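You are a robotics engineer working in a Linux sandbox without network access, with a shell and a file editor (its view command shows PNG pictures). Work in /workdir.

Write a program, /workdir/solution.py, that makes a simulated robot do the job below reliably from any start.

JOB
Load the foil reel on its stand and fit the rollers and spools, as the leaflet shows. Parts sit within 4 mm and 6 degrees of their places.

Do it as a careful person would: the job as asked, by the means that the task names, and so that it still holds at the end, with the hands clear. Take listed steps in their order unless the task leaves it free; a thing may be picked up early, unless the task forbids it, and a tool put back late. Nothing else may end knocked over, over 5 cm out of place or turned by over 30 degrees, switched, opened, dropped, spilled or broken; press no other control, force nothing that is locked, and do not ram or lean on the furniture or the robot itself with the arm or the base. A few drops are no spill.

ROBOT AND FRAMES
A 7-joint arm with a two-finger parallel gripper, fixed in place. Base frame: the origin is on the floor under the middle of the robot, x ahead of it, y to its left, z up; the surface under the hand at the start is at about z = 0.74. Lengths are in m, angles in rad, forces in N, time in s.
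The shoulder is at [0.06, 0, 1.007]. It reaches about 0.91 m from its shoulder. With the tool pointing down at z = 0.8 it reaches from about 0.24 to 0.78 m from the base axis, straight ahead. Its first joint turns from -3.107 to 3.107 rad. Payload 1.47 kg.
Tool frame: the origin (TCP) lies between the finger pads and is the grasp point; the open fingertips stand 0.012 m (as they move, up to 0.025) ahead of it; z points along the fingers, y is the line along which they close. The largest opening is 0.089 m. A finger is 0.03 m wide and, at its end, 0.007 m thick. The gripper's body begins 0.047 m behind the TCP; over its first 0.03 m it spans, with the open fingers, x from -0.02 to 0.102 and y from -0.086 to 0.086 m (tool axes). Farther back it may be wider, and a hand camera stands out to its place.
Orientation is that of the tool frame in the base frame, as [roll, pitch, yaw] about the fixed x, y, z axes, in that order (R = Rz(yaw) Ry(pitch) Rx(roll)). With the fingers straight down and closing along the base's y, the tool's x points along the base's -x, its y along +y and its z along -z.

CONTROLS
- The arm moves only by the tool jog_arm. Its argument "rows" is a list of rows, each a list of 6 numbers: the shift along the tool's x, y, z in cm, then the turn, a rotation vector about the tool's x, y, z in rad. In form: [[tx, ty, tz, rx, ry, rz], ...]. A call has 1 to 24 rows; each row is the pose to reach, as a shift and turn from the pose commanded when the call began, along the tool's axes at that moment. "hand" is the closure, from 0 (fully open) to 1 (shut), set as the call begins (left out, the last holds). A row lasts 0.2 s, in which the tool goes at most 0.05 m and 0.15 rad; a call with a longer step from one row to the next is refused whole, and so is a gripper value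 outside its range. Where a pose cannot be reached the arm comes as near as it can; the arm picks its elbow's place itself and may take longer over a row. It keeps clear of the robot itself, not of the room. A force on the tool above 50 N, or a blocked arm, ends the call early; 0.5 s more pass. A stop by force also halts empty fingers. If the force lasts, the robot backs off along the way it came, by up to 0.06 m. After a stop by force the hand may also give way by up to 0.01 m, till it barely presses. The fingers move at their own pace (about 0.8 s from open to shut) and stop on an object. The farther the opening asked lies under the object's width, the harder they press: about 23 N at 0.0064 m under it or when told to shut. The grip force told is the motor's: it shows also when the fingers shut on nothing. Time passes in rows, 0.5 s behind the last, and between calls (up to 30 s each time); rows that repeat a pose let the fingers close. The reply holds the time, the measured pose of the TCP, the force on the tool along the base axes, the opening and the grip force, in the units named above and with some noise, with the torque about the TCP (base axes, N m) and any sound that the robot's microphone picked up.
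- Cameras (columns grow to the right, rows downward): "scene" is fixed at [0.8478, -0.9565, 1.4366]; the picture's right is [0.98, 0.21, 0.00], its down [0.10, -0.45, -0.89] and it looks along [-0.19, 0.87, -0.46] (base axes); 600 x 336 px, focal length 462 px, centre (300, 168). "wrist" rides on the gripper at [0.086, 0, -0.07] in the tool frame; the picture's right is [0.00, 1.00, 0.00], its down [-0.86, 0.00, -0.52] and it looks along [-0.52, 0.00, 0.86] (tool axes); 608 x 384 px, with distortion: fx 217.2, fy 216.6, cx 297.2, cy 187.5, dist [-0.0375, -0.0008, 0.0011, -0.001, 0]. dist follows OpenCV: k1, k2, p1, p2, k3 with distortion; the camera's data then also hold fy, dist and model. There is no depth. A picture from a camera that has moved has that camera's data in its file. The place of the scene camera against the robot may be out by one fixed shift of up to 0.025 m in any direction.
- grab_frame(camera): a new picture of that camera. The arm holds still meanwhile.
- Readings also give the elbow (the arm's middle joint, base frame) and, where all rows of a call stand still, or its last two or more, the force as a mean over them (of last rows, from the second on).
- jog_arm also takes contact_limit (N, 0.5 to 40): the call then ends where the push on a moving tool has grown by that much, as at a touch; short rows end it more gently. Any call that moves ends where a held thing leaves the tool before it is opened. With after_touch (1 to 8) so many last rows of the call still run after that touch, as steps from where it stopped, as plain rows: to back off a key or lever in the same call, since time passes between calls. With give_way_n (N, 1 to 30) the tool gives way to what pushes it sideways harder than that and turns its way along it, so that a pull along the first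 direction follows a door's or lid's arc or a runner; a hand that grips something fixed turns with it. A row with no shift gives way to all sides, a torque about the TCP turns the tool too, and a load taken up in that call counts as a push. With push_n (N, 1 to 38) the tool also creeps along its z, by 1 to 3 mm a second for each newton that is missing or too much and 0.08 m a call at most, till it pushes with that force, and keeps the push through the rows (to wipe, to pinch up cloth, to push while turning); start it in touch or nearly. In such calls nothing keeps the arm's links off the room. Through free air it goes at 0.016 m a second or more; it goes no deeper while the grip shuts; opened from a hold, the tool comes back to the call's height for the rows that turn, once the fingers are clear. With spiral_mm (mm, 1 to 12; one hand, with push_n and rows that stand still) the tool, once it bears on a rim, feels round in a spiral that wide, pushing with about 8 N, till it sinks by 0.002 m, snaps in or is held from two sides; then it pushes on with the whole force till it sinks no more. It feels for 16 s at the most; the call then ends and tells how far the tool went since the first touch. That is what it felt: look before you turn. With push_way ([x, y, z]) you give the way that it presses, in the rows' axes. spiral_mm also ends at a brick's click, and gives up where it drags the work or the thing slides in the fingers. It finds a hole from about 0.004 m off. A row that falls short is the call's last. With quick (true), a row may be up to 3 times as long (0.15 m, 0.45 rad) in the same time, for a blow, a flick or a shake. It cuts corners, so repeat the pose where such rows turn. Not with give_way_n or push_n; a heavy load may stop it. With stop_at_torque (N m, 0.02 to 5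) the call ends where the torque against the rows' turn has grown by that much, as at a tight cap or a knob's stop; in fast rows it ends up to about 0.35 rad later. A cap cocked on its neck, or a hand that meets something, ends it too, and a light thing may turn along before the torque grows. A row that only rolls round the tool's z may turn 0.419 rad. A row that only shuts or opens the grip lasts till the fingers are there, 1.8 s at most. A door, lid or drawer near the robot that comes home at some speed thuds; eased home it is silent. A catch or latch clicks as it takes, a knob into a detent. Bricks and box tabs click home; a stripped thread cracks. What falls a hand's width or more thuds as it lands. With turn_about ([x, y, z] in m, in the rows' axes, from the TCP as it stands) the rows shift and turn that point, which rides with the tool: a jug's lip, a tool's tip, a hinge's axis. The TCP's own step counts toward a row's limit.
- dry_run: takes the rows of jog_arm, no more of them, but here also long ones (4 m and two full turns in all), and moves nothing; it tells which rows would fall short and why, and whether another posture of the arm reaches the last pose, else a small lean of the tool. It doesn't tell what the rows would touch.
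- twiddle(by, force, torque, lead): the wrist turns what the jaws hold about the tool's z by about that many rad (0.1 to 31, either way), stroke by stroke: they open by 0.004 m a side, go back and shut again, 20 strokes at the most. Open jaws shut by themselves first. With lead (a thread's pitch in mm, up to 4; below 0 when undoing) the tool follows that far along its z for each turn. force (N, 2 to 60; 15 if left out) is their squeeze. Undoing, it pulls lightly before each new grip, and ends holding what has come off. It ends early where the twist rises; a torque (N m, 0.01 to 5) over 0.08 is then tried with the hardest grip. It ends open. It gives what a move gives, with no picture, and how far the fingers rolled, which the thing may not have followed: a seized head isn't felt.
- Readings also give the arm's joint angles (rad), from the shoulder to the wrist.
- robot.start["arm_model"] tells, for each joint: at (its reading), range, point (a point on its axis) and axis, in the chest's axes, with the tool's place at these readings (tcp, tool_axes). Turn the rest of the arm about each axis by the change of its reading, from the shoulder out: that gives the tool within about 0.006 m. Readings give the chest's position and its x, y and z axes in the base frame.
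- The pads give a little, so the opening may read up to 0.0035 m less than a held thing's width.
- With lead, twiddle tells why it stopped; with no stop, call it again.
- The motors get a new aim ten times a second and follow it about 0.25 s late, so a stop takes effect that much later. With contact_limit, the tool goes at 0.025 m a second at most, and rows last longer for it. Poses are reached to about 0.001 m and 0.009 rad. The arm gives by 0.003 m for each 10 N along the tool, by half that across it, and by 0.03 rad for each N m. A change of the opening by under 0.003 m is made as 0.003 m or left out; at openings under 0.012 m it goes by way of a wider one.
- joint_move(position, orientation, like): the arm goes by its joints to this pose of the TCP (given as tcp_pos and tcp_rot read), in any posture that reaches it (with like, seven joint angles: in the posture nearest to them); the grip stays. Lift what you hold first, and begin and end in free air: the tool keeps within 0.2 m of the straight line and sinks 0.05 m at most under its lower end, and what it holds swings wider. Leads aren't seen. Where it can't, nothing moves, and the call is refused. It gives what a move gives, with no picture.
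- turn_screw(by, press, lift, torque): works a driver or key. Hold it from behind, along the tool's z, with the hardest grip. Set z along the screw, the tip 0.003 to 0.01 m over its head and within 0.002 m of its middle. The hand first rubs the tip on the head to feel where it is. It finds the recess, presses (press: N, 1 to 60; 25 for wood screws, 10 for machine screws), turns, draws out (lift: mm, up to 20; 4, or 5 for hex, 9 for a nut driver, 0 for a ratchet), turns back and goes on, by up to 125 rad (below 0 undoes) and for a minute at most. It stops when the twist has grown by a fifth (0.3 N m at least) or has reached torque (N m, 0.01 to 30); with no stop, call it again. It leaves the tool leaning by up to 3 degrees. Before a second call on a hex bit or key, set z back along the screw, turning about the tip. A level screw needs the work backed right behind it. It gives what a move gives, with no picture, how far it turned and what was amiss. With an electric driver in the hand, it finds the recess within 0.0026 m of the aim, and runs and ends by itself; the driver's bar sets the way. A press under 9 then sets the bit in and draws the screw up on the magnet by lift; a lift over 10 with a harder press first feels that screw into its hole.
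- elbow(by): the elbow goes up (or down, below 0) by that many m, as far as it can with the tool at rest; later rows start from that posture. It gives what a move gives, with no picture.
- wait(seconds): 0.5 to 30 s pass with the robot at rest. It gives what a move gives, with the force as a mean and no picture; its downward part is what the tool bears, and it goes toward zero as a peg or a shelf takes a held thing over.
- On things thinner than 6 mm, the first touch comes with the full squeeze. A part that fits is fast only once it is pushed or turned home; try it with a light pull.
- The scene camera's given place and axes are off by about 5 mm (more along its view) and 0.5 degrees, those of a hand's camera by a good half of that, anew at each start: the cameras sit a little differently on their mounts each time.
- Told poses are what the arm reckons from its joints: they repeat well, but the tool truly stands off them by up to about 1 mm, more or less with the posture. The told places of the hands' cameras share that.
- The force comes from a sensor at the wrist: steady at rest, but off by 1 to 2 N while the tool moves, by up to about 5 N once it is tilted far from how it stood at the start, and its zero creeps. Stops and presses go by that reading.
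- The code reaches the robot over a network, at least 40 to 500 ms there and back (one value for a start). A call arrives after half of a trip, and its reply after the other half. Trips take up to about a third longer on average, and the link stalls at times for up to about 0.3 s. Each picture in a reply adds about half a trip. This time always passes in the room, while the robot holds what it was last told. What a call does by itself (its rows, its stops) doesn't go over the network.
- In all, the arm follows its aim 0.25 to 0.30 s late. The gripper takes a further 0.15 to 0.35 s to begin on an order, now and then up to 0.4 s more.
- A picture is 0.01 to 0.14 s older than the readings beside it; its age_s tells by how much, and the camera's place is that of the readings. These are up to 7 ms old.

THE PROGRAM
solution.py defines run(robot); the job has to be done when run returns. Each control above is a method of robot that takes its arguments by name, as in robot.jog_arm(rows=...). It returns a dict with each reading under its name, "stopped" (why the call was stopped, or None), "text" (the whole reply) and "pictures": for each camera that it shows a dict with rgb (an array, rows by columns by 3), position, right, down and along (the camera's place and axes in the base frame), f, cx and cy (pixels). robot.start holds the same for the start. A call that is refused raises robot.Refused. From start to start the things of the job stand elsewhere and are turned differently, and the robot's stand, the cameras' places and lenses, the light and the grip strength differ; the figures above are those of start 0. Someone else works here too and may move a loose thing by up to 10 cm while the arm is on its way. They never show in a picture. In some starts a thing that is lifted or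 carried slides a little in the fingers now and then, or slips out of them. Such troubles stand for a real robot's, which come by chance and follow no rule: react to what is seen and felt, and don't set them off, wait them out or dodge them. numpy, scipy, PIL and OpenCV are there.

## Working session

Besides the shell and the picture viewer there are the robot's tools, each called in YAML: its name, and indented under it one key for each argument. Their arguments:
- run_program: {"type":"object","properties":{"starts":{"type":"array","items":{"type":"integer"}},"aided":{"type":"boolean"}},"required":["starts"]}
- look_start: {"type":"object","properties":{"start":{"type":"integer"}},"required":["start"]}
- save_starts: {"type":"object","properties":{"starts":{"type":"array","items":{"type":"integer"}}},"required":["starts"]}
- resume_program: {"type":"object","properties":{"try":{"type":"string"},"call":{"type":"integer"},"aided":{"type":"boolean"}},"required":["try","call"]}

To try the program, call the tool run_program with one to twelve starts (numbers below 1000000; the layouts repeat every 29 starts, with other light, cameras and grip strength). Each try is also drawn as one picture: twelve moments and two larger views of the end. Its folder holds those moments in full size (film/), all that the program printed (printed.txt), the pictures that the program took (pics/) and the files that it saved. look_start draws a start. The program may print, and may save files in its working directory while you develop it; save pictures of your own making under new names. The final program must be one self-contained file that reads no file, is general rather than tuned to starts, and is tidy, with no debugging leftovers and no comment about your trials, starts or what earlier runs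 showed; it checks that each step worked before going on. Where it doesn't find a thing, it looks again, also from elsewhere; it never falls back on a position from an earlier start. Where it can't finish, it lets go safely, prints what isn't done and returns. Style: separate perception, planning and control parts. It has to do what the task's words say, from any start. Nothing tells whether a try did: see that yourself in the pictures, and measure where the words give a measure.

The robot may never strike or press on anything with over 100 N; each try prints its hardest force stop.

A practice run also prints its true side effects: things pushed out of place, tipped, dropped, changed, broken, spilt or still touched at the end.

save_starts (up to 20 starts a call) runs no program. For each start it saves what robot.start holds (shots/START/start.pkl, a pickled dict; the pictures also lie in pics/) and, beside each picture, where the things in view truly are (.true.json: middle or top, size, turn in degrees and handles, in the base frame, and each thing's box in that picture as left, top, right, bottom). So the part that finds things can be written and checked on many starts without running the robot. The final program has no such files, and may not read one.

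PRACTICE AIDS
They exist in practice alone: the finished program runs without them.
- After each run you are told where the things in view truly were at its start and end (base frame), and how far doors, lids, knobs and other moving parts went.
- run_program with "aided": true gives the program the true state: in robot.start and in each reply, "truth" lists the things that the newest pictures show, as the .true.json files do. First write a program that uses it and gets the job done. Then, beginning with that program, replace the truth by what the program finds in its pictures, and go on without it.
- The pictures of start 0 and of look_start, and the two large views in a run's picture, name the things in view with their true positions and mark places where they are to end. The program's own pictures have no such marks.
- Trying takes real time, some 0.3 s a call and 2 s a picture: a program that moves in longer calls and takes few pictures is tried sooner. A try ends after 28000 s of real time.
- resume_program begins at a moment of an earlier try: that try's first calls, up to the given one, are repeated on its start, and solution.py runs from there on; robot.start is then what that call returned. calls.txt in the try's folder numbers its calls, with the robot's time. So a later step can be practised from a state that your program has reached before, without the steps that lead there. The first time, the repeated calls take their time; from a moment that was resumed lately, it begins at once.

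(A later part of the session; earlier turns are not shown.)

```bash
cd /workdir && sed -n 1,330p src/d_planning.py
```

```text
# =============================================================================
# Planning
# =============================================================================

class Kinematics:
    """The arm's joints, from the robot's own description; poses are in the base frame."""

    LOW = np.array([-2.9, -1.0, -0.1, 0.45, -2.9, -1.2, -2.93])
    HIGH = np.array([2.9, 1.9, 0.1, 3.06, 2.9, 2.85, 2.93])
    MOVING = [0, 1, 3, 4, 5, 6]  # the third joint stays at zero, which keeps the elbow up

    def __init__(self, start):
        model = start["arm_model"]
        chest = pose(np.array(start["chest axes"], float).T, 1000 * np.array(start["chest position"]))
        self.at = np.array(model["at"])
        self.points = apply(chest, 1000 * np.array(model["point"]))
        self.axes = unit(np.array(model["axis"]) @ chest[:3, :3].T)
        self.tool = tool_pose(start)
        self.shoulder = self.points[1]
        self.camera = invert(self.tool) @ View(start["pictures"]["wrist"]).told

    def forward(self, joints):
        """Tool poses, and a point on and the direction of each joint's axis, for rows of joint angles."""
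        T = np.tile(np.eye(4), (len(joints), 1, 1))
        points, axes = [], []
        for point, axis, angle in zip(self.points, self.axes, (joints - self.at).T):
            points.append(T[:, :3, :3] @ point + T[:, :3, 3])
            axes.append(T[:, :3, :3] @ axis)
            cross = np.cross(np.eye(3), axis)
            R = np.eye(3) + np.sin(angle)[:, None, None] * cross + (1 - np.cos(angle))[:, None, None] * (cross @ cross)
            T[:, :3, 3] += np.einsum("nij,nj->ni", T[:, :3, :3], point - R @ point)
            T[:, :3, :3] = T[:, :3, :3] @ R
        return T @ self.tool, np.stack(points, 1), np.stack(axes, 1)

    def track(self, goals, seeds, rounds=16):
        """The joint angles near the seeds that reach the goals, and what each posture costs."""
        joints = np.array(seeds, float)
        joints[:, 2] = 0
        reached = np.zeros(len(joints), bool)
        for _ in range(rounds):
            todo = np.flatnonzero(~reached)
            if not len(todo):
                break
            T, points, axes = self.forward(joints[todo])
            twist = Rotation.from_matrix(goals[todo, :3, :3] @ T[:, :3, :3].transpose(0, 2, 1)).as_rotvec()
            error = np.hstack([(goals[todo, :3, 3] - T[:, :3, 3]) / 300, twist])
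            J = np.concatenate([np.cross(axes, T[:, None, :3, 3] - points) / 300, axes], 2)[:, self.MOVING]
            step = (J @ np.linalg.solve(J.transpose(0, 2, 1) @ J + 2e-4 * np.eye(6), error[..., None]))[..., 0]
            step *= 0.6 / np.maximum(np.abs(step).max(1, keepdims=True), 0.6)
            joints[np.ix_(todo, self.MOVING)] += step
            joints[:, 3] = np.maximum(joints[:, 3], self.LOW[3] - 0.03)
            reached[todo] = np.abs(error).max(1) < 1e-3
        margins = np.minimum(joints - self.LOW, self.HIGH - joints)[:, self.MOVING]
        straightness = np.maximum(0.55 - np.abs(joints[:, 5]), 0)  # a straight wrist cannot turn every way
        cost = (6 * np.sum(np.maximum(0.35 - margins, 0) ** 2, 1) + 8 * straightness ** 2
                + 0.05 * joints[:, 4] ** 2 + 0.2 * (joints[:, 5] < 0))
        return joints, np.where(reached & (margins.min(1) > 0), cost, np.inf)

    def solve_with_wrist(self, goals, bend):
        wrist = goals[:, :3, 3] - 230 * goals[:, :3, 2] - self.shoulder
        heading = np.arctan2(wrist[:, 1], wrist[:, 0])
        outward = np.column_stack([np.cos(heading), np.sin(heading), 0 * heading])
        pointing = goals[:, :3, 2]
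        ahead, aside = np.sum(pointing * outward, 1), np.cross(outward, pointing)[:, 2]
        elbow = np.interp(np.linalg.norm(wrist, axis=1), [250, 450, 600, 700], [2.7, 2.0, 1.3, 0.8])
        dip = np.interp(elbow, [0.8, 2.7], [0.3, 1.2])
        seeds = np.column_stack([
            heading, dip + np.pi / 2 - elbow, 0 * heading, elbow,
            np.arctan2(bend * aside, bend * (-np.cos(dip) * pointing[:, 2] - np.sin(dip) * ahead)),
            bend * np.arccos(np.clip(np.cos(dip) * ahead - np.sin(dip) * pointing[:, 2], -0.9, 0.95)), 0 * heading])
        turned = self.forward(seeds)[0][:, :3, :3].transpose(0, 2, 1) @ goals[:, :3, :3]
        seeds[:, 6] = np.arctan2(turned[:, 1, 0] - turned[:, 0, 1], turned[:, 0, 0] + turned[:, 1, 1])
        joints, _ = self.track(goals, seeds)
        joints[:, [4, 6]] = (joints[:, [4, 6]] + np.pi) % (2 * np.pi) - np.pi
        return self.track(goals, joints, 1)

    def solve(self, goals):
        """An easy posture for each goal, and its cost (infinite where there is none)."""
        goals = np.array(goals)
        joints, cost = self.solve_with_wrist(goals, 1)
        poor = np.flatnonzero((cost > 0.5) & (joints[:, 5] < 1.3) & (joints[:, 3] > self.LOW[3]))
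        if len(poor):
            other, price = self.solve_with_wrist(goals[poor], -1)
            better = price < cost[poor]
            joints[poor[better]], cost[poor[better]] = other[better], price[better]
        return joints, cost

    def links(self, joints):
        """Centres and radii of balls that cover the wrist and the forearm."""
        T, points, axes = self.forward(joints)
        balls = [(T[:, :3, 3] - back * T[:, :3, 2], 50) for back in (175, 215, 255)]
        balls += [(points[:, 4] - back * axes[:, 4], 55) for back in (70, 150, 230, 310)]
        balls += [(points[:, 4], 72), (points[:, 3], 75)]
        return np.stack([centre for centre, _ in balls], 1), np.array([radius for _, radius in balls])


class Room:
    """How far the points of the work space are from the nearest of some solids, kept on a grid."""

    CORNER, STEP, SHAPE = np.array([-600.0, -270.0, -22.0]), 2.5, np.array([500, 264, 128])
    RANGE, GRAIN = 25.0, 0.2

    def __init__(self, solids, base=None):
        self.grid = np.full(self.SHAPE, self.RANGE / self.GRAIN, np.int8) if base is None else base.grid.copy()
        self.bulky = [solid for solid in solids if solid.reach > 18] + ([] if base is None else base.bulky)
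        self.slack = 0.0
        for solid in solids:
            low, high = (np.clip(np.ceil((corner - self.CORNER) / self.STEP), 0, self.SHAPE).astype(int)
                         for corner in (solid.corners.min(0) - self.RANGE, solid.corners.max(0) + self.RANGE))
            for x in range(low[0], high[0], 16):
                cells = np.s_[x:min(x + 16, high[0]), low[1]:high[1], low[2]:high[2]]
                distance = solid.distance(self.CORNER + self.STEP * np.moveaxis(np.mgrid[cells], 0, -1))
                self.grid[cells] = np.minimum(self.grid[cells], np.round(np.maximum(distance, -9) / self.GRAIN))

    def eased(self, slack):
        """The same room with every gap taken to be wider, for moves that may graze things."""
        room = copy.copy(self)
        room.slack = slack
        return room

    def gaps(self, cloud, poses):
        """The least distance of the cloud from the solids, at each of the poses."""
        poses = np.array(poses)
        turns = (poses[:, :3, :3] / self.STEP).astype(np.float32)
        cells = turns @ cloud.T.astype(np.float32) + ((poses[:, :3, 3] - self.CORNER) / self.STEP)[..., None].astype(np.float32)
        cells = np.clip(cells, 0, (self.SHAPE - 1).astype(np.float32)[:, None])
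        index = (cells + 0.5).astype(np.int32)
        distance = self.grid[index[:, 0], index[:, 1], index[:, 2]].astype(np.float32)
        least = distance.min(1, keepdims=True)
        close = (distance < least + 2 / self.GRAIN) & (np.abs(least * self.GRAIN - 4) < 6)
        distance[close] = ndimage.map_coordinates(self.grid, cells.transpose(1, 0, 2)[:, close], np.float32, order=1)
        return distance.min(1) * self.GRAIN + self.slack

    def ball_gap(self, centres, radii):
        return min((solid.distance(centres) - radii).min() for solid in self.bulky)


class Grasp:
    """A way to hold a part: its pose in the tool frame and the opening at which the pads touch it.

    top is the way in the tool frame that had best point up, for a part heavy enough to swing round between the pads.
    """

    def __init__(self, hold, width, cost=0.0, top=(0, 0, 0)):
        self.hold, self.width, self.cost, self.top = hold, width, cost, top


def on_pad(points, tip, margin):
    """The share of the points (tool x and z) that lie on the pad by at least the margin."""
    return np.mean((np.abs(points[:, 0]) < PAD_HALF - margin) & (points[:, 2] < tip - margin)
                   & (points[:, 2] > tip - PAD_LENGTH + margin))


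def round_grasps(kind, sections):
    """Grasps across a round stretch, with the tool leaning along the part's axis by various angles."""
    grasps = []
    for (low, high, radius), lean in itertools.product(sections, range(-180, 180, 15)):
        tip, turned = tip_ahead(2 * radius), turn(rad(lean) * Y)
        stretch = np.linspace(max(low, (low + high) / 2 - 18), min(high, (low + high) / 2 + 18), 13)
        for across, deep in itertools.product((-13, -11, -7, 0, 7, 11, 13), (1.5, 2.5, 4, 6.5, 10, 15, 21)):
            hold = shift(across, 0, tip - deep) @ turned @ shift(0, 0, -(low + high) / 2)
            line = apply(hold, stretch[:, None] * Z)
            shares = [on_pad(line, tip, margin) for margin in (0, 2, 4, 6)]
            if shares[0] < 0.65:
                continue
            ends = on_pad(line[[0, -1]], tip, 1) if kind is SPOOL else 1  # only its flanges touch the pads
            lever = abs(apply(hold, kind.balance * Z)[0])
            cost = 3 * (1 - np.mean(shares)) + 1.5 * (1 - ends) + 0.01 * lever + 0.3 * abs(np.sin(2 * rad(lean)))
            grasps.append(Grasp(hold, 2 * radius, cost + 0.005 * abs(deep - 12)))
    return grasps


def wall_grasps(kind):
    """Grasps of the reel by its wall, with one corner of a pad in the core and the tool askew so as to pass the shaft.

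    The pads are tilted till that corner bears on the core too, and so the reel cannot droop.
    """
    grasps = []
    for (skew, deep, cost), camera, inner in itertools.product(
            ((40, 19, 0.2), (45, 19, 0), (50, 18, 1)), (-1, 1), (-1, 1)):
        a = rad(skew)
        half_chord = deep / np.sin(2 * a)
        corner = deep * np.tan(a) - half_chord
        level = np.sqrt(kind.bore ** 2 - half_chord ** 2)
        tilt = np.arcsin((np.sqrt(kind.bore ** 2 - corner ** 2) - level) / deep)
        width = (kind.radius - level) * np.cos(tilt)
        pointing = np.array([np.sin(a) * camera, 0, -np.cos(a)])
        tip = np.array([camera * (corner + PAD_HALF * np.cos(a)), width / 2, PAD_HALF * np.sin(a) - deep])
        hold = invert(shift(0, level, kind.half_length) @ turn(tilt * X)
                      @ frame(tip - tip_ahead(width) * pointing, pointing, -camera * inner * np.cross(Y, pointing)))
        grasps.append(Grasp(hold, width, cost, hold[:3, 1]))
    return grasps


def end_grasps(kind):
    """Grasps by the end faces and, for a stubby part, from rim to rim across its diagonal."""
    slants = [(0, 0)]
    if kind is SPOOL:
        diagonal = np.arctan2(kind.radius, kind.half_length)
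        slants += itertools.product((diagonal - 0.25, diagonal, diagonal + 0.25), rad(np.arange(0, 360, 15)))
    grasps = []
    for slant, lean in slants:
        width = 2 * (kind.half_length * np.cos(slant) + kind.radius * np.sin(slant))
        for across, deep, side in itertools.product((-8, 0, 8), (4, 7, 11), (1,) if slant else (-1, 1)):
            hold = shift(across, 0, tip_ahead(min(width, MAX_OPENING)) - deep) @ turn(lean * Y) @ turn((slant - side * np.pi / 2) * X)
            grasps.append(Grasp(hold, width, 1 + 4 / deep + 1.5 * (slant > 0)))
    return [grasp for grasp in grasps if grasp.width < MAX_OPENING - 12]


@functools.lru_cache(maxsize=None)
def grasps_of(kind, for_seating=True):
    """The grasps of a kind in which no more of the hand than the pads comes near it, best first.

    Those that are not for seating it include some that are only good for moving it to a better place.
    """
    grasps = wall_grasps(kind) if kind is REEL else round_grasps(kind, kind.sections)
    if not for_seating:
        grasps += end_grasps(kind) + round_grasps(kind, PIN_SHANK if kind is PIN else [])
    gaps = [kind.solid(grasp.hold).distance(hand_cloud(grasp.width + 6)).min() for grasp in grasps]
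    for grasp, gap in zip(grasps, gaps):
        grasp.cost += 0.4 * max(2.5 - gap, 0)
    return sorted((grasp for grasp, gap in zip(grasps, gaps) if gap > 1.4), key=lambda grasp: grasp.cost)


class Move:
    """A tool pose with its posture; where a part is taken or left, also the opening to come with and the part's path."""

    def __init__(self, tool, joints, cost=0.0):
        self.tool, self.joints, self.cost = tool, joints, cost
        self.gape = self.carry = None


class Load:
    """What travels with the tool: points on it, how low it may swing, and the grasp if a part is held."""

    def __init__(self, cloud, floor, grasp=None):
        self.cloud, self.floor = cloud, floor
        self.top = np.array(grasp.top if grasp else (0, 0, 0), float)
        self.dread = 4.0 if grasp else 0.0  # the cost of each mm of height, from which a part might fall


class HoleHunt:
    """Where a hole may be, across the way into it, given the spots at which the part has met its rim."""

    def __init__(self, centre, way, sight):
        axes = frame([0, 0, 0], way, sight)[:3, :2]  # a view places a thing worst along its line of sight
        steps = np.array(list(itertools.product(np.arange(-4, 4.1, 0.25), np.arange(-2.5, 2.6, 0.25))))
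        self.spots = centre + steps @ axes.T
        self.odds = (1 + np.sum((steps / [1.3, 0.7]) ** 2, 1) / 3) ** -2.5

    def after_miss(self, spot):
        """The likeliest spot, now that this one has failed."""
        self.odds *= 1 - 0.92 * np.exp(-(np.linalg.norm(self.spots - spot, axis=1) / 0.85) ** 4)
        return self.spots[self.odds.argmax()]


class Planner:
    """Chooses grasps, postures and paths, in the board frame, from what the scene holds."""

    STAND_OFF, LIFT, FREE = 42.0, 25.0, 18.0
    BENT = 0.25  # the wrist's angle from which the tool's pose tells its joints apart
    EASY = 5.0  # the cost up to which a plan has room for the usual errors
    UP = [shift(LIFT * Z)]
    TAKING, LEAVING = (16, 11, 7, 4), (9, 6, 4)  # by how much the jaws may be wider than the part

    def __init__(self, kinematics, scene):
        self.kinematics, self.scene = kinematics, scene
        self.fixtures = Room([s for s in STAND + HOLDERS if s.reach > 3] + CRADLES + KEEP_OUT + [BOARD, TABLE])
        self.last_room = [], self.fixtures
        self.shunned = []  # tool poses at which a part could not be taken or left

    def shun(self, move):
        self.shunned.append(move.tool)

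    def room(self, without=None):
        """The fixtures with all the parts whose places are known, but one."""
        parts = [part for part in self.scene.parts if part.pose is not None and part is not without]
        state = [(part.kind, part.pose.tobytes()) for part in parts]
        if state != self.last_room[0]:
            self.last_room = state, Room([part.solid() for part in parts], self.fixtures)
        return self.last_room[1]

    def in_base(self, poses):
        return self.scene.board @ np.array(poses)

    def arm_gap(self, room, joints):
        centres, radii = self.kinematics.links(np.array(joints))
        from_column = np.linalg.norm((centres[:, :3] - self.kinematics.shoulder)[..., :2], axis=-1).min() - 150
        return min(room.ball_gap(apply(invert(self.scene.board), centres), radii), from_column)

    def follow(self, poses, joints):
        """The postures along the poses, starting from joints; None where the arm cannot follow."""
        path, cost = self.kinematics.track(self.in_base(poses), np.tile(joints, (len(poses), 1)))
        return path if np.isfinite(cost).all() and np.abs(np.diff(path, axis=0)).max() < 0.3 else None

    def near(self, move, corner):
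        """The move that lies off another by corner."""
        tool = corner @ move.tool
        return Move(tool, self.kinematics.track(self.in_base([tool]), [move.joints])[0][0])

    @staticmethod
    def path(tool, corners):
        """Tool poses along straight legs, through the corners given as moves away from tool."""
        poses = [tool]
        for corner in corners:
            start, end = poses[-1], corner @ tool
            count = int(np.linalg.norm((end - start)[:3, 3]) / 8) + 1
            poses += [between(start, end, (k + 1) / count) for k in range(count)]
        return poses

    # ----- taking and leaving parts

    @staticmethod
    def both_ways(at, reversible):
        return [at, at @ turn(np.pi * X)] if reversible else [at]

    @staticmethod
    def spins(poses):
        """The poses turned all round their z axes, one of each with its x axis as far up as it goes."""
        return np.array([at @ turn(roll * Z) for at in poses for roll in
                         np.arctan2(at[2, 1], at[2, 0]) * (abs(at[2, 2]) < 0.95) + rad(np.arange(0, 360, 10))])

    @staticmethod
    def squeeze_cost(gap):
        return np.where(gap > 0.8, 0.05 * np.maximum(6 - gap, 0) ** 2, np.inf)

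    def options(self, grasps, spins, room):
        """For each grasp, the tool poses on the spins that are free and in reach, cheapest first."""
```

```bash
cd /workdir && sed -n 331,620p src/d_planning.py
```

```text
        tools = spins[None] @ np.array([invert(grasp.hold) for grasp in grasps])[:, None]
        up = tools[..., 2, :]
        tops = np.array([[grasp.top] for grasp in grasps])
        heel = np.sum(tops * (tops - up[..., :3]), -1)
        cost = 0.5 * (1 + up[..., 2]) + 0.3 * np.abs(up[..., 1]) + np.maximum(-up[..., 0], 0) + 6 * heel
        cost[(up[..., 2] > 0.2) | (up[..., 3] - 47 * up[..., 2] - 40 * np.abs(up[..., 1]) < TABLE_Z)] = np.inf
        for tool in self.shunned:
            cost += 1.5 * (np.abs((tools - tool) * [1, 1, 1, 0.02]).max((-2, -1)) < 0.3)
        tight = np.zeros(cost.shape)
        for k, grasp in enumerate(grasps):
            hopeful = np.isfinite(cost[k])
            if hopeful.any():
                tight[k, hopeful] = self.squeeze_cost(room.gaps(hand_cloud(grasp.width + 4)[::3], tools[k, hopeful]))
        hopeful = np.isfinite(cost + tight)
        joints = np.zeros(cost.shape + (7,))
        if hopeful.any():
            joints[hopeful], strain = self.kinematics.solve(self.in_base(tools[hopeful]))
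            cost[hopeful] += strain
            cost += 3 * np.any(tops, -1) * (joints[..., 5] < 0)  # to flip the wrist would turn the part over
        return [[(cost[g, k] + tight[g, k], Move(tools[g, k], joints[g, k], cost[g, k]))
                 for k in np.argsort(cost[g] + tight[g]) if np.isfinite(cost[g, k] + tight[g, k])]
                for g in range(len(grasps))]

    def vet(self, move, grasp, kind, room, carry, spares):
        """What it costs in tight spots to come with open jaws to a part's pose and to carry it along carry."""
        back, carried = self.path(move.tool, [shift(-self.STAND_OFF * move.tool[:3, 2])]), self.path(move.tool, carry)
        least = room.gaps(hand_cloud(grasp.width), carried).min()
        solid = kind.solid(grasp.hold)
        best = np.inf
        for spare in spares if least > 0.8 else ():
            gape = min(grasp.width + spare, MAX_OPENING)
            own = min(solid.distance(hand_cloud(gape) - way * Z).min() for way in (0, 8, 16, 28)) + room.slack
            cost = (self.squeeze_cost(min(least, room.gaps(hand_cloud(gape), back).min()))
                    + self.squeeze_cost(own + 6 - min(spares[0] / 2, 5)))
            if own > 1 and cost < best:
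                best, move.gape, move.carry = float(cost), gape, carry
        if np.isfinite(best):
            paths = [self.follow(poses, move.joints) for poses in (back, carried)]
            if any(path is None for path in paths) or self.arm_gap(room, np.vstack(paths)) < 8:
                return np.inf
        return best

    def cheapest(self, options, ceiling, *terms):
        best = None
        for hope, move in options:
            if hope >= ceiling - 0.05:
                break
            move.cost += self.vet(move, *terms)
            if move.cost < ceiling:
                best, ceiling = move, move.cost
        return best

    @staticmethod
    def after(take, options):
        """The options with the cost of the swing from the take added."""
        swings = [0.06 * np.abs(move.joints - take.joints).max() + 0.4 * (move.joints[5] * take.joints[5] < 0) for _, move in options]
        return sorted(((hope + swing, Move(move.tool, move.joints, move.cost + swing))
                       for (hope, move), swing in zip(options, swings)), key=lambda option: option[0])

    def transfer(self, part, grasps, source, lift, goals, carry, room):
        """The best of the grasps to take the part from source to one of the goals: (grasp, take, leave).

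        lift and carry lead from the source and from the goal into free air.
        """
        sources, goals = self.spins(self.both_ways(source, part.kind is REEL)), self.spins(goals)
        best, ceiling, patience = None, np.inf, 4
        for first in range(0, len(grasps), 30):
            batch = grasps[first:first + 30]
            patience -= best is not None
            if batch[0].cost > ceiling - 0.2 or patience == 0:
                break
            pairs = [(g, t) for g, t in zip(batch, self.options(batch, sources, room)) if t]
            leaves = self.options([g for g, _ in pairs], goals, room) if pairs else []
            hopes = [(g.cost + t[0][0] + s[0][0], g, t, s) for (g, t), s in zip(pairs, leaves) if s]
            for hope, grasp, takes, leaves in sorted(hopes, key=lambda entry: entry[0]):
                if hope > ceiling - 0.1:
                    break
                left = ceiling - grasp.cost
                take = self.cheapest(takes, left - leaves[0][0], grasp, part.kind, room, lift, self.TAKING)
                leave = take and self.cheapest(self.after(take, leaves), left - take.cost, grasp, part.kind, room, carry, self.LEAVING)
                if leave:
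                    best, ceiling = (grasp, take, leave), grasp.cost + take.cost + leave.cost
        return best

    def lift(self, part, room):
        """The short straight move that best frees the part from what it lies on or under."""
        if part.engaged:
            return [shift((part.errors(part.pose)[0] - part.run) * part.way)]
        ways = [Z] + [unit(way) for way in itertools.product((-1, 0, 1), (-1, 0, 1), (1, 0.15)) if any(way[:2])]
        cloud = apply(part.pose, part.kind.cloud)
        gaps = np.array([room.gaps(cloud, [shift(length * way) for length in np.linspace(0, self.LIFT, 6)]) for way in ways])
        merit = 3 * np.minimum(gaps - gaps[:, :1], 0).min(1) + np.minimum(gaps[:, -1], 5) + 5 * np.array(ways)[:, 2]
        return [shift(self.LIFT * ways[merit.argmax()])]

    def plan(self, part, source=None):
        """How to take the part from where it is straight to its seat; None if no grasp does both."""
        room = self.room(part)
        if source is not None:
            lift = self.UP
        else:
            source, lift = part.pose, [part.home_from(part.pose)] if part.engaged else self.lift(part, room)
        return self.transfer(part, grasps_of(part.kind), source, lift,
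                             self.both_ways(part.goal, part.kind.reversible), part.lead_in, room)

    def leaving(self, part, grasp, goals, carry, like=None):
        """How to leave a part, held as it is, at one of the goals, preferably with the tool much as in like."""
        room = self.room(part).eased(1.4)
        if like is not None:
            at = like.tool @ grasp.hold
            goal = max(goals, key=lambda goal: goal[:3, 2] @ at[:3, 2])
            move = self.near(like, frame(goal[:3, 3], goal[:3, 2], at[:3, 0]) @ invert(at))
            move.gape, move.carry = like.gape, carry
            if is_close(move.tool, like.tool, 2, 3) or np.isfinite(self.vet(move, grasp, part.kind, room, carry, self.LEAVING)):
                return move
        options = self.options([grasp], self.spins(goals), room)[0]
        return self.cheapest(options, np.inf, grasp, part.kind, room, carry, self.LEAVING)

    def free_spots(self, part, near):
        """A few spots on the board that have room for the part and are easy to reach, best first."""
        foot = apply(invert(self.scene.board), self.kinematics.shoulder)
        spots = np.array([(x, y, 0.0) for x in range(-380, 381, 20) for y in range(-120, 121, 20)])
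        others = [s for s in self.scene.solids(part) if s.reach > 3]
        clear = np.min([solid.distance(spots + 5 * Z) for solid in others], 0) - part.kind.body.reach
        merit = np.minimum(clear, 55) - 0.15 * np.abs(np.linalg.norm((spots - foot)[:, :2], axis=1) - 560)
        merit -= 0.02 * np.linalg.norm(spots - near, axis=1)
        chosen = []
        for k in np.argsort(-merit):
            if clear[k] > 8 and len(chosen) < 3 and all(np.linalg.norm(spots[k] - spot) > 70 for spot in chosen):
                chosen.append(spots[k])
        return chosen

    def over_free_spot(self, part, tool, joints):
        """A move that takes the tool, turned as it is, to well above a free spot."""
        spots = self.free_spots(part, tool[:3, 3]) or [tool[:3, 3]]
        return self.near(Move(tool, joints), shift(spots[0] + (2 * part.kind.body.reach + 40) * Z - tool[:3, 3]))

    def resting_places(self, part, near):
        """Lists of poses in which the part could be set down: its cradle if that is free, then lists at one free spot each."""
        places = [[shift(spot + height * Z) @ turn(yaw * Z) @ turn(rad(tilt) * Y)
                   for yaw in (rad(np.arange(0, 360, 45)) if tilt % 180 else [0])]
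                  for (tilt, height), spot in itertools.product(part.kind.rests[:2], self.free_spots(part, near))]
        if part.kind in (CONE, REEL, ROLLER):
            others = [other.solid() for other in self.scene.parts if other is not part and other.pose is not None]
            if all(solid.distance(apply(part.cradle, part.kind.cloud)).min() > 8 for solid in others):
                places.insert(0, [part.cradle])
        return places

    def relocation(self, part):
        """How to take the part and set it down where an easy straight plan exists; None if there is no such way."""
        kind, room = part.kind, self.room(part)
        lift, grasps = self.lift(part, room), grasps_of(kind, False)
        options = self.options(grasps, self.spins(self.both_ways(part.pose, kind is REEL)), room)
        grasps = [grasp for grasp, takes in zip(grasps, options)
                  if self.cheapest(takes[:6], np.inf, grasp, kind, room, lift, self.TAKING)]
        plans = []
        for places in self.resting_places(part, part.pose[:3, 3]) if grasps else ():
            places = [place for place in places if np.abs(apply(place, kind.cloud).mean(0) - part.pose[:3, 3]).max() > 15]
            for _ in range(4):
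                goals = [goal for place in places for goal in self.both_ways(place, kind.reversible)]
                plan = goals and self.transfer(part, grasps, part.pose, lift, goals, self.UP, room)
                if not plan:
                    break
                at = plan[2].tool @ plan[0].hold
                onward = self.plan(part, at)
                if onward:
                    plans.append((sum(step.cost for step in plan + onward), plan))
                    if sum(step.cost for step in onward) < self.EASY:
                        return min(plans, key=lambda entry: entry[0])[1]
                places = [place for place in places if place[:3, 2] @ at[:3, 2] < 0.99
                          and (place[:3, 2] @ at[:3, 2] > -0.99 or not kind.reversible)]
        return min(plans, key=lambda entry: entry[0])[1] if plans else None

    # ----- looking and travelling

    def sights(self, part):
        """Sights (target, azimuth, dip, distance) of the whole part, slantwise to its axis, the most open ones first."""
        target, distance = part.pose[:3, 3], 130 + 1.5 * part.kind.body.reach
        outward = unit(target - apply(invert(self.scene.board), self.kinematics.shoulder))
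        points, hiders = apply(part.pose, part.kind.cloud[::3]), self.scene.solids(part) + [BOARD]

        def merit(way):
            hidden = np.any([solid.hides(target - distance * heading(*way), points) for solid in hiders], 0)
            return 0.15 * heading(*way) @ outward - 0.002 * way[1] - hidden.mean()

        axis = np.degrees(np.arctan2(part.pose[1, 2], part.pose[0, 2]))
        ways = sorted(itertools.product(axis + np.arange(45, 360, 90), (55, 75)), key=merit, reverse=True)
        return [(target, azimuth, dip, distance) for azimuth, dip in ways[:4]]

    def lookout(self, target, azimuth, dip, distance, joints, cloud):
        """A pose from which the hand's camera sees the target from about that far, looking about that way."""
        aim, room = frame(target, heading(azimuth, dip)), self.room()
        views = [(aim @ turn(rad(off) * np.array([np.cos(side), np.sin(side), 0])) @ turn(roll * Z)
                  @ shift(0, 0, -distance * far) @ turn(-rad(10) * X), 0.04 * off + 2 * (far - 1))
                 for off in (0, 15, 30) for side in rad(np.arange(0, 360 if off else 1, 60))
                 for roll in rad(np.arange(0, 360, 20)) for far in (1, 1.2, 1.5)]
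        tools = np.array([camera for camera, _ in views]) @ invert(self.kinematics.camera)
        postures, cost = self.kinematics.solve(self.in_base(tools))
        cost += [price for _, price in views] + 0.7 * (1 + tools[:, 2, 2]) + 0.1 * np.abs(postures - joints).max(1)
        for k in np.argsort(cost)[:np.isfinite(cost).sum()]:
            if room.gaps(cloud[::3], tools[[k]])[0] > self.FREE + 2 and self.arm_gap(room, postures[[k]]) > 25:
                return Move(tools[k], postures[k])
        return None

    def floors(self, held):
        """How low the hand may swing: clear of loose parts wherever they may be, else of the missing ones, else at all."""
        loose = [part for part in self.scene.parts if part is not held and not part.seated]
        missing = [part for part in loose if part.pose is None]
        return sorted({max([2 * part.kind.radius + 15 for part in parts], default=TABLE_Z)
                       for parts in ([] if held else loose, missing, [])}, reverse=True)

    def is_straight_run(self, tool, joints, goal, cloud):
        """Whether the tool may go straight from where it is to a goal close by."""
        if is_close(tool, goal.tool, 6, 5):
            return True
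        if not is_close(tool, goal.tool, 150, 25):
            return False
        poses = self.path(tool, [goal.tool @ invert(tool)])
        gaps = self.room().gaps(cloud, poses)
        return gaps.min() > min(gaps[0] - 0.5, gaps[-1] - 0.5, 3) and self.follow(poses, joints) is not None

    def exits(self, move, load, room):
        """Ways straight out into free air from a move, as (cost, the move at their end)."""
        gap = room.gaps(load.cloud, [move.tool])[0]
        headroom = apply(move.tool, load.cloud)[:, 2].min() - load.floor
        found = [(0, move)] if gap > self.FREE and headroom > 0 else []
        others = [unit(way) for way in itertools.product((-1, 0, 1), (-1, 0, 1), (0, 1)) if any(way[:2])]
        for rank, way in enumerate([Z, -move.tool[:3, 2]] + others):
            poses = [shift(length * way) @ move.tool for length in range(0, 211, 7)]
            gaps = room.gaps(load.cloud[::2], poses)
            joints, cost = self.kinematics.track(self.in_base(poses), np.tile(move.joints, (len(poses), 1)))
            jumps = np.abs(np.diff(joints, axis=0, prepend=joints[:1])).max(1)
            sound = np.cumprod((gaps > min(gap - 0.5, 6)) & np.isfinite(cost) & (jumps < 0.25))
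            found += [(7 * k + 15 * min(rank, 2), Move(poses[k], joints[k])) for k in (2, 4, 7, 11, 16, 22, 30)
                      if sound[k] and gaps[k] > self.FREE and headroom + 7 * k * way[2] > 0]
        return sorted(found, key=lambda entry: entry[0])

    @staticmethod
    def sweep(corners):
        """Closely spaced postures from each corner to the next."""
        return np.vstack([np.linspace(a, b, int(np.abs(b - a).max() / 0.025) + 2) for a, b in zip(corners, corners[1:])])

    def swing_is_free(self, corners, load, room):
        """Whether the arm may go by its joints through these postures."""
        joints = self.sweep(corners)
        tools = invert(self.scene.board) @ self.kinematics.forward(joints)[0]
        upright = tools[:, 2, :3] @ load.top
        return (tools[:, 2, 3].min() > TABLE_Z and tools[:, 2, 2].max() < 0.4 and upright.min() > upright[[0, -1]].min() - 0.25
                and (tools[:, 2, :3] @ load.cloud[::4].T + tools[:, 2, 3:]).min() > load.floor - 8
                and all(room.gaps(load.cloud[::4], tools[k::5]).min() > self.FREE - 4 for k in range(min(5, len(tools))))
                and self.arm_gap(room, joints[::2]) > 10)

    def route(self, start, goal, load, room):
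        """A way from start to goal: (end of the straight way out, postures to swing through, start of the way in)."""
        pairs = [(a + b + 0.5 * max(a, b), out, entry)
                 for (a, out), (b, entry) in itertools.product(self.exits(start, load, room), self.exits(goal, load, room))]
        if not pairs:
            return None
        pairs.sort(key=lambda pair: pair[0])
        chance, direct, bent = np.random.default_rng(0), min(len(pairs), 100), 3000
        pairs = pairs[:direct] + [pairs[int(len(pairs) * share ** 3)] for share in chance.random(bent)]
        outs, entries = (np.array([pair[k].joints for pair in pairs]) for k in (1, 2))
        spreads = np.r_[np.zeros(direct), np.maximum(0.7 * chance.random(bent) ** 1.5 - 0.03, 0)]
        bends = spreads[:, None] * (chance.normal(size=outs.shape) * [0.7, 1, 0, 1, 1, 1, 0.5] - [0, 0.3, 0, 0, 0, 0, 0])
        vias = outs + chance.uniform(0.25, 0.75, (len(outs), 1)) * (entries - outs) + bends
        probes = np.hstack([a + share * (b - a) for a, b in ((outs, vias), (entries, vias)) for share in (0.2, 0.5, 0.8)] + [vias])
        tools = (invert(self.scene.board) @ self.kinematics.forward(probes.reshape(-1, 7))[0]).reshape(len(vias), -1, 4, 4)
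        cost = [pair[0] for pair in pairs] + 30 * (spreads > 0) + 250 * np.linalg.norm(bends, axis=1)
        cost += load.dread * tools[..., 2, 3].max(1)
        sound = np.all((vias > self.kinematics.LOW + 0.05) & (vias < self.kinematics.HIGH - 0.05), 1)
        order = [k for k in np.argsort(cost) if not spreads[k] or (sound[k] and abs(vias[k, 5]) > self.BENT)]
        for batch in np.array_split(order, 20):
            gaps = room.gaps(load.cloud[::12], np.vstack(tools[batch])).reshape(len(batch), -1).min(1)
            for k in batch[gaps > self.FREE - 4]:
                corners = [outs[k], vias[k], entries[k]] if spreads[k] else [outs[k], entries[k]]
                if self.swing_is_free(corners, load, room):
                    return pairs[k][1], corners, pairs[k][2]
        return None

    def legs(self, corners, most):
        """A swing cut into runs of postures in which no joint turns by much more than most; none ends with a straight wrist."""
        runs = []
        for start, end in zip(corners, corners[1:]):
            postures = self.sweep([start, end])
            stops = np.union1d(np.flatnonzero(np.abs(postures[:, 5]) > self.BENT), [0, len(postures) - 1])
            count = int(np.max(np.abs(end - start) / most)) + 1
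            cuts = [stops[np.abs(stops - k).argmin()] for k in np.linspace(0, len(postures) - 1, count + 1)]
            runs += [postures[a:b + 1] for a, b in zip(cuts, cuts[1:]) if b > a]
        return runs
```

```bash
cd /workdir && cat src/e_control.py
```

```text
# =============================================================================
# Control
# =============================================================================

class Setback(Exception):
    """A step did not work; the part is tried again from a fresh look."""


class Arm:
    """The robot's controls, in mm and poses of the base frame."""

    MOST_ROWS = 24

    def __init__(self, robot):
        self.robot, self.reading = robot, robot.start

    @property
    def tool(self):
        return tool_pose(self.reading)

    @property
    def joints(self):
        return np.array(self.reading["joint angles"], float)

    @property
    def opening(self):
        return 1000 * self.reading["opening"]

    @property
    def force(self):
        return np.array(self.reading["ft_force"], float)

    def call(self, control, **arguments):
        """Uses one of the controls; tells whether the call ran to its end."""
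        try:
            self.reading = control(**arguments)
        except self.robot.Refused as refusal:
            raise Setback(f"the robot refused a move ({refusal})") from refusal
        return not self.reading["stopped"]

    def jog(self, poses, **options):
        """Goes through the poses, one to a row."""
        steps = [invert(self.tool) @ at for at in poses]
        rows = [[*map(float, step[:3, 3] / 10), *map(float, turn_vector(step))] for step in steps]
        return self.call(self.robot.jog_arm, rows=rows, **options)

    def glide(self, goal, stride, **options):
        """Goes straight to the goal, by stride mm a row; tells whether nothing stopped it."""
        while True:
            start = self.tool
            way = invert(start) @ goal
            count = int(max(np.linalg.norm(way[:3, 3]) / stride, np.linalg.norm(turn_vector(way)) / 0.04)) + 1
            if not self.jog([between(start, goal, (k + 1) / count) for k in range(min(count, self.MOST_ROWS))], **options):
                return False
            if count <= self.MOST_ROWS:
                return True
            if np.abs(self.tool - start).max() < min(stride, 0.3):
                return False

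    def trace(self, poses):
        """Follows closely spaced poses at a gentle pace; tells whether nothing stopped it."""
        steps = [max(np.linalg.norm((b - a)[:3, 3]) / 20, angle_of(a, b) / 0.09) for a, b in zip(poses, poses[1:])]
        progress = np.r_[0, np.cumsum(steps)]
        places = np.interp(np.linspace(0, progress[-1], int(progress[-1]) + 2)[1:], progress, np.arange(len(poses)))
        rows = [between(poses[int(k)], poses[min(int(k) + 1, len(poses) - 1)], k % 1) for k in places]
        return all(self.jog(rows[k:k + self.MOST_ROWS]) for k in range(0, len(rows), self.MOST_ROWS))

    def swing(self, goal, joints):
        """Goes by the joints to the goal, unless the robot declines; tells whether nothing stopped it."""
        orientation = Rotation.from_matrix(goal[:3, :3]).as_euler("xyz")
        with contextlib.suppress(Setback):
            return self.call(self.robot.joint_move, position=(goal[:3, 3] / 1000).tolist(),
                             orientation=orientation.tolist(), like=joints.tolist())
        return True

    def run_leg(self, poses, joints, gently):
        """Goes along the poses, briskly by the joints or gently in rows, and ends in the given posture."""
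        if not gently and not self.swing(poses[-1], joints):
            return False
        if not is_close(self.tool, poses[-1], 4, 2) and not self.trace(poses):
            return False
        return np.abs(self.joints - joints).max() < 0.15 or self.swing(poses[-1], joints)  # rows let the elbow stray

    def set_opening(self, opening):
        self.jog([self.tool], hand=float(np.clip(1 - opening / MAX_OPENING, 0, 1)))

    def pause(self):
        self.call(self.robot.wait, seconds=0.5)

    def view(self, opening=None):
        picture = self.robot.grab_frame(camera="wrist")["pictures"]["wrist"]
        return View(picture, self.tool, self.opening if opening is None else opening)


class Hand:
    """Moves about the board, looks, and takes and leaves parts; poses are in the board frame."""

    STIFFNESS = 6.7  # N for each mm that the arm gives sideways
    BRISK_LEG, GENTLE_LEG = (0.9, 0.9, 0.9, 1.2, 1.2, 1.2, 3.0), (0.6, 0.9, 0.9, 1.2, 0.6, 0.9, 1.0)  # turns of the joints

    def __init__(self, arm, scene, planner):
        self.arm, self.scene, self.planner = arm, scene, planner
        self.board = None                # the board's pose by the newest view
        self.part = self.grasp = None    # what the hand holds, and how

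    # ----- moving

    @property
    def tool(self):
        return invert(self.board) @ self.arm.tool

    def cloud(self):
        cloud = hand_cloud(max(self.arm.opening, 19))
        return np.vstack([cloud, apply(self.grasp.hold, self.part.kind.cloud)]) if self.part else cloud

    def mind_grip(self):
        """Notices a part that has left the fingers, and draws them clear of wherever it went."""
        if self.part and self.arm.opening < 0.6 * self.grasp.width:
            part = self.part
            self.let_go(min(self.grasp.width + 4, MAX_OPENING))
            part.lose(part.pose)
            raise Setback("it slipped out of the fingers")

    def glide(self, tool, stride, limit):
        """Goes straight to a pose unless the push on the tool grows by the limit; tells whether it got there."""
        free = self.arm.glide(self.board @ tool, stride, **({"contact_limit": limit} if limit else {}))
        if self.part and not free:
            self.arm.pause()
        self.mind_grip()
        return free

    def step(self, tool):
        """A move of a few mm, to ease a push or to correct the aim."""
        self.glide(tool, 1.5, None)

    def travel(self, goal):
        """Goes to the goal through free air, if it can high enough to pass over things whose place is in doubt."""
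        start, room = Move(self.tool, self.arm.joints), self.planner.room()
        routes = (self.planner.route(start, goal, Load(self.cloud(), floor, self.grasp), room)
                  for floor in self.planner.floors(self.part))
        route = next(filter(None, routes), None)
        if route is None:
            raise Setback("there is no free way there")
        out, corners, entry = route
        done = out is start or self.glide(out.tool, 5, 12)
        for postures in self.planner.legs(corners, self.GENTLE_LEG if self.part else self.BRISK_LEG):
            done = done and self.arm.run_leg(self.planner.kinematics.forward(postures)[0], postures[-1], bool(self.part))
        if done and not is_close(self.tool, entry.tool, 1.5, 1):
            done = is_close(self.tool, entry.tool, 25, 10) and self.glide(entry.tool, 3, 8)
        if not (done and (entry is goal or self.glide(goal.tool, 5, 8))):
            self.arm.pause()
            self.mind_grip()
            raise Setback("the arm was stopped on its way")

    def back_off(self, aside=(0, 0, 0)):
        """Draws the open fingers clear of what they are round."""
        goal = shift(aside) @ self.tool @ shift(0, 0, -self.planner.STAND_OFF)
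        return any(self.glide(goal, 4, limit) for limit in (8, 12, 16))

    # ----- looking

    def look(self):
        self.mind_grip()
        held = [(self.part.kind, self.grasp.hold)] if self.part else []
        view = self.scene.register(self.arm.view(self.arm.opening + (1 if self.part else 0)), held)
        self.board = view.board
        return view

    def views_of(self, *sights, look=None):
        """Views from those of the sights (target, azimuth, dip, distance) that the arm can get to."""
        views = []
        for sight in sights:
            move = self.planner.lookout(*sight, self.arm.joints, self.cloud())
            if move is not None:
                with contextlib.suppress(Setback):
                    self.travel(move)
                    views.append((look or self.look)())
        return views

    # ----- taking and leaving a part

    def close_in(self, part, move, views):
        """Comes up to the part, looks at it closely and goes on to the move; gives the pose aimed at."""
        def short_of(distance):
            return part.pose @ invert(expected) @ move.tool @ shift(0, 0, -distance)

        expected, stand_off = part.pose, self.planner.STAND_OFF
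        self.arm.set_opening(move.gape)
        try:
            self.travel(self.planner.near(move, shift(-stand_off * move.tool[:3, 2])))
        except Setback:
            self.planner.shun(move)
            raise
        part.pose = self.scene.close_check(part, self.look(), views)
        if part.pose is None:
            part.lose(expected)
            raise Setback("it is not where it was")
        if np.abs(apply(part.pose, part.kind.cloud) - apply(expected, part.kind.cloud)).max() > 4:
            raise Setback("it has moved")
        self.glide(short_of(stand_off - 4), 3, 6)
        if not (self.glide(short_of(12), 3, 6) and self.glide(short_of(0), 1.5, 5)):
            if np.linalg.norm((self.tool - short_of(0))[:3, 3]) > 2:
                self.back_off()
                self.planner.shun(move)
                raise Setback("the fingers touched something")
            self.step(self.tool @ shift(0, 0, -0.7))
        return short_of(0)

    def pick(self, part, grasp, take, views):
        aimed = self.close_in(part, take, views)
        self.arm.set_opening(0)
        self.arm.pause()
        if abs(self.arm.opening - grasp.width + 0.7) > 3.5:
            self.arm.set_opening(take.gape)
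            self.back_off()
            self.planner.shun(take)
            raise Setback("the fingers did not close on it")
        miss = invert(self.tool) @ aimed  # the pads centre the part and square it, but leave the rest of the miss
        hold = shift(miss[:3, 3] * [1, 0, 1]) @ turn(turn_vector(miss) * Y) @ grasp.hold
        self.part, self.grasp = part, Grasp(hold, grasp.width, top=grasp.top)
        part.pose = None

    def lift(self, carry):
        gripped = self.tool
        for corner in carry:
            any(self.glide(corner @ gripped, 3, limit) for limit in (15, 20))

    def let_go(self, gape, aside=(0, 0, 0)):
        self.part.pose = self.tool @ self.grasp.hold
        self.part = self.grasp = None
        self.arm.set_opening(gape)
        self.back_off(aside)

    def aim(self, leave, goals, corner):
        """Brings the held part to a corner of its path to a goal, by how it shows in the hand; gives the move onto the goal."""
        part, grasp = self.part, self.grasp
        for _ in range(4):
            start = self.planner.near(leave, corner)
            if self.planner.is_straight_run(self.tool, self.arm.joints, start, self.cloud()):
                self.glide(start.tool, 5, 8)
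            else:
                self.travel(start)
            before = apply(grasp.hold, part.kind.cloud)
            hold = self.scene.fit_held(part, grasp.hold, self.look())
            if hold is None:
                raise Setback("it does not show in the hand as it should")
            grasp.hold = hold
            leave = self.planner.leaving(part, grasp, goals, leave.carry, leave)
            if leave is None:
                raise Setback("it lies badly in the hand")
            if np.abs(apply(hold, part.kind.cloud) - before).max() < 2.5 and angle_of(self.tool, corner @ leave.tool) < 0.3:
                return leave
        raise Setback("it does not keep still in the hand")

    def put_down(self, leave, goal):
        """Lowers the held part at the goal until it bears on the board, and lets it go."""
        above = self.planner.UP[0]
        self.travel(self.planner.near(leave, above))
        with contextlib.suppress(Setback):
            leave = self.aim(leave, [goal], above)
        if self.part:
            if self.glide(above @ leave.tool, 3, 6) and self.glide(shift(3 * Z) @ leave.tool, 2, 5):
                self.glide(shift(-9 * Z) @ leave.tool, 0.5, 2.5)
            part = self.part
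            self.let_go(leave.gape)
            part.pose = at_rest(part.kind, part.pose)

    def empty(self):
        """Sets down what the hand still holds."""
        part = self.part
        for places in self.planner.resting_places(part, self.tool[:3, 3]) if part else ():
            goals = [goal for place in places for goal in self.planner.both_ways(place, part.kind.reversible)]
            leave = self.planner.leaving(part, self.grasp, goals, self.planner.UP)
            if leave is not None:
                with contextlib.suppress(Setback):
                    self.put_down(leave, leave.tool @ self.grasp.hold)
            if self.part is None:
                return
        if self.part:
            with contextlib.suppress(Setback):
                self.travel(self.planner.over_free_spot(part, self.tool, self.arm.joints))
            with contextlib.suppress(Setback):
                self.glide(shift(-300 * Z) @ self.tool, 2, 4)
                self.let_go(min(self.grasp.width + 10, MAX_OPENING))

    # ----- seating a part

    def insert(self, home):
        """Runs the held part along its way until the tool is at home; tells whether the part may be let go."""
        def place():
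            offset = self.tool[:3, 3] - home[:3, 3]
            return -offset @ way, offset - (offset @ way) * way

        part = self.part
        way, pressed = part.way, part.threaded and not part.short
        beyond = 4 if pressed else 0 if part.short else 1
        self.arm.pause()
        tare, (left, _) = self.arm.force, place()
        centre, hunt, rim, shove, stalls = np.zeros(3), None, np.inf, 12, 0
        for _ in range(28):
            entering = left > part.run - 36
            slow = entering or left < 12
            to = max(left - (14 if part.threaded else 7), -beyond) if slow else max(left - 45, 8)
            limit = shove if part.threaded and not entering else 6
            free = self.glide(shift(centre - to * way) @ home, 0.6 if slow else 2.5, limit)
            push, (left, beside) = (self.arm.force - tare) @ self.board[:3, :3], place()
            note("insert", left=left, free=free, push=push, beside=beside)
            resistance, blocked = -push @ way, not free or -push @ way > limit
            stalls += blocked and part.threaded and left < 15
            if (left < 2.2 and (blocked or to == -beyond)) or (left < 0.4 and not pressed) or stalls > 3:
                self.step(shift(-max(resistance, 0) / self.STIFFNESS * way) @ self.tool)
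                return True
            sideways = push + resistance * way
            if np.linalg.norm(sideways) > (4 if blocked else 1.5):
                centre = beside + sideways / self.STIFFNESS
            elif blocked:
                if left < rim - 3:
                    hunt, rim = HoleHunt(centre, way, (home @ self.planner.kinematics.camera)[:3, 2]), left
                centre = hunt.after_miss(beside)
            if blocked:
                shove = min(shove + 4, 24)
                self.step(shift(-1.5 * way) @ self.tool)
                self.step(shift(centre - (left + 4) * way) @ home)
                left, _ = place()
        any(self.glide(shift(centre - part.run * way) @ home, 2.5, limit) for limit in (15, 20, 25))
        return False

    def seat(self, leave, engaged):
        """Takes the held part to its seat, by way of its lead-in unless it is on the last run already, and lets it go."""
        part = self.part
        goals = self.planner.both_ways(part.goal, part.kind.reversible)
        inner, outer = part.lead_in[0], part.lead_in[1:]
        home = engaged and self.insert(part.home_from(self.tool @ self.grasp.hold) @ self.tool)
        for corner in () if engaged else outer[::-1]:
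            leave = self.aim(leave, goals, corner)
        try:
            for _ in range(3):
                if not home:
                    leave = self.aim(leave, goals, inner)
                    self.step(inner @ leave.tool)
                    home = self.insert(leave.tool)
            if not home:
                raise Setback("it would not go in")
        except Setback:
            if self.part:
                self.planner.shun(leave)
                for corner in outer:
                    self.glide(corner @ leave.tool, 5, 15)
            raise
        self.let_go(leave.gape, -2 * part.way * part.threaded)
```

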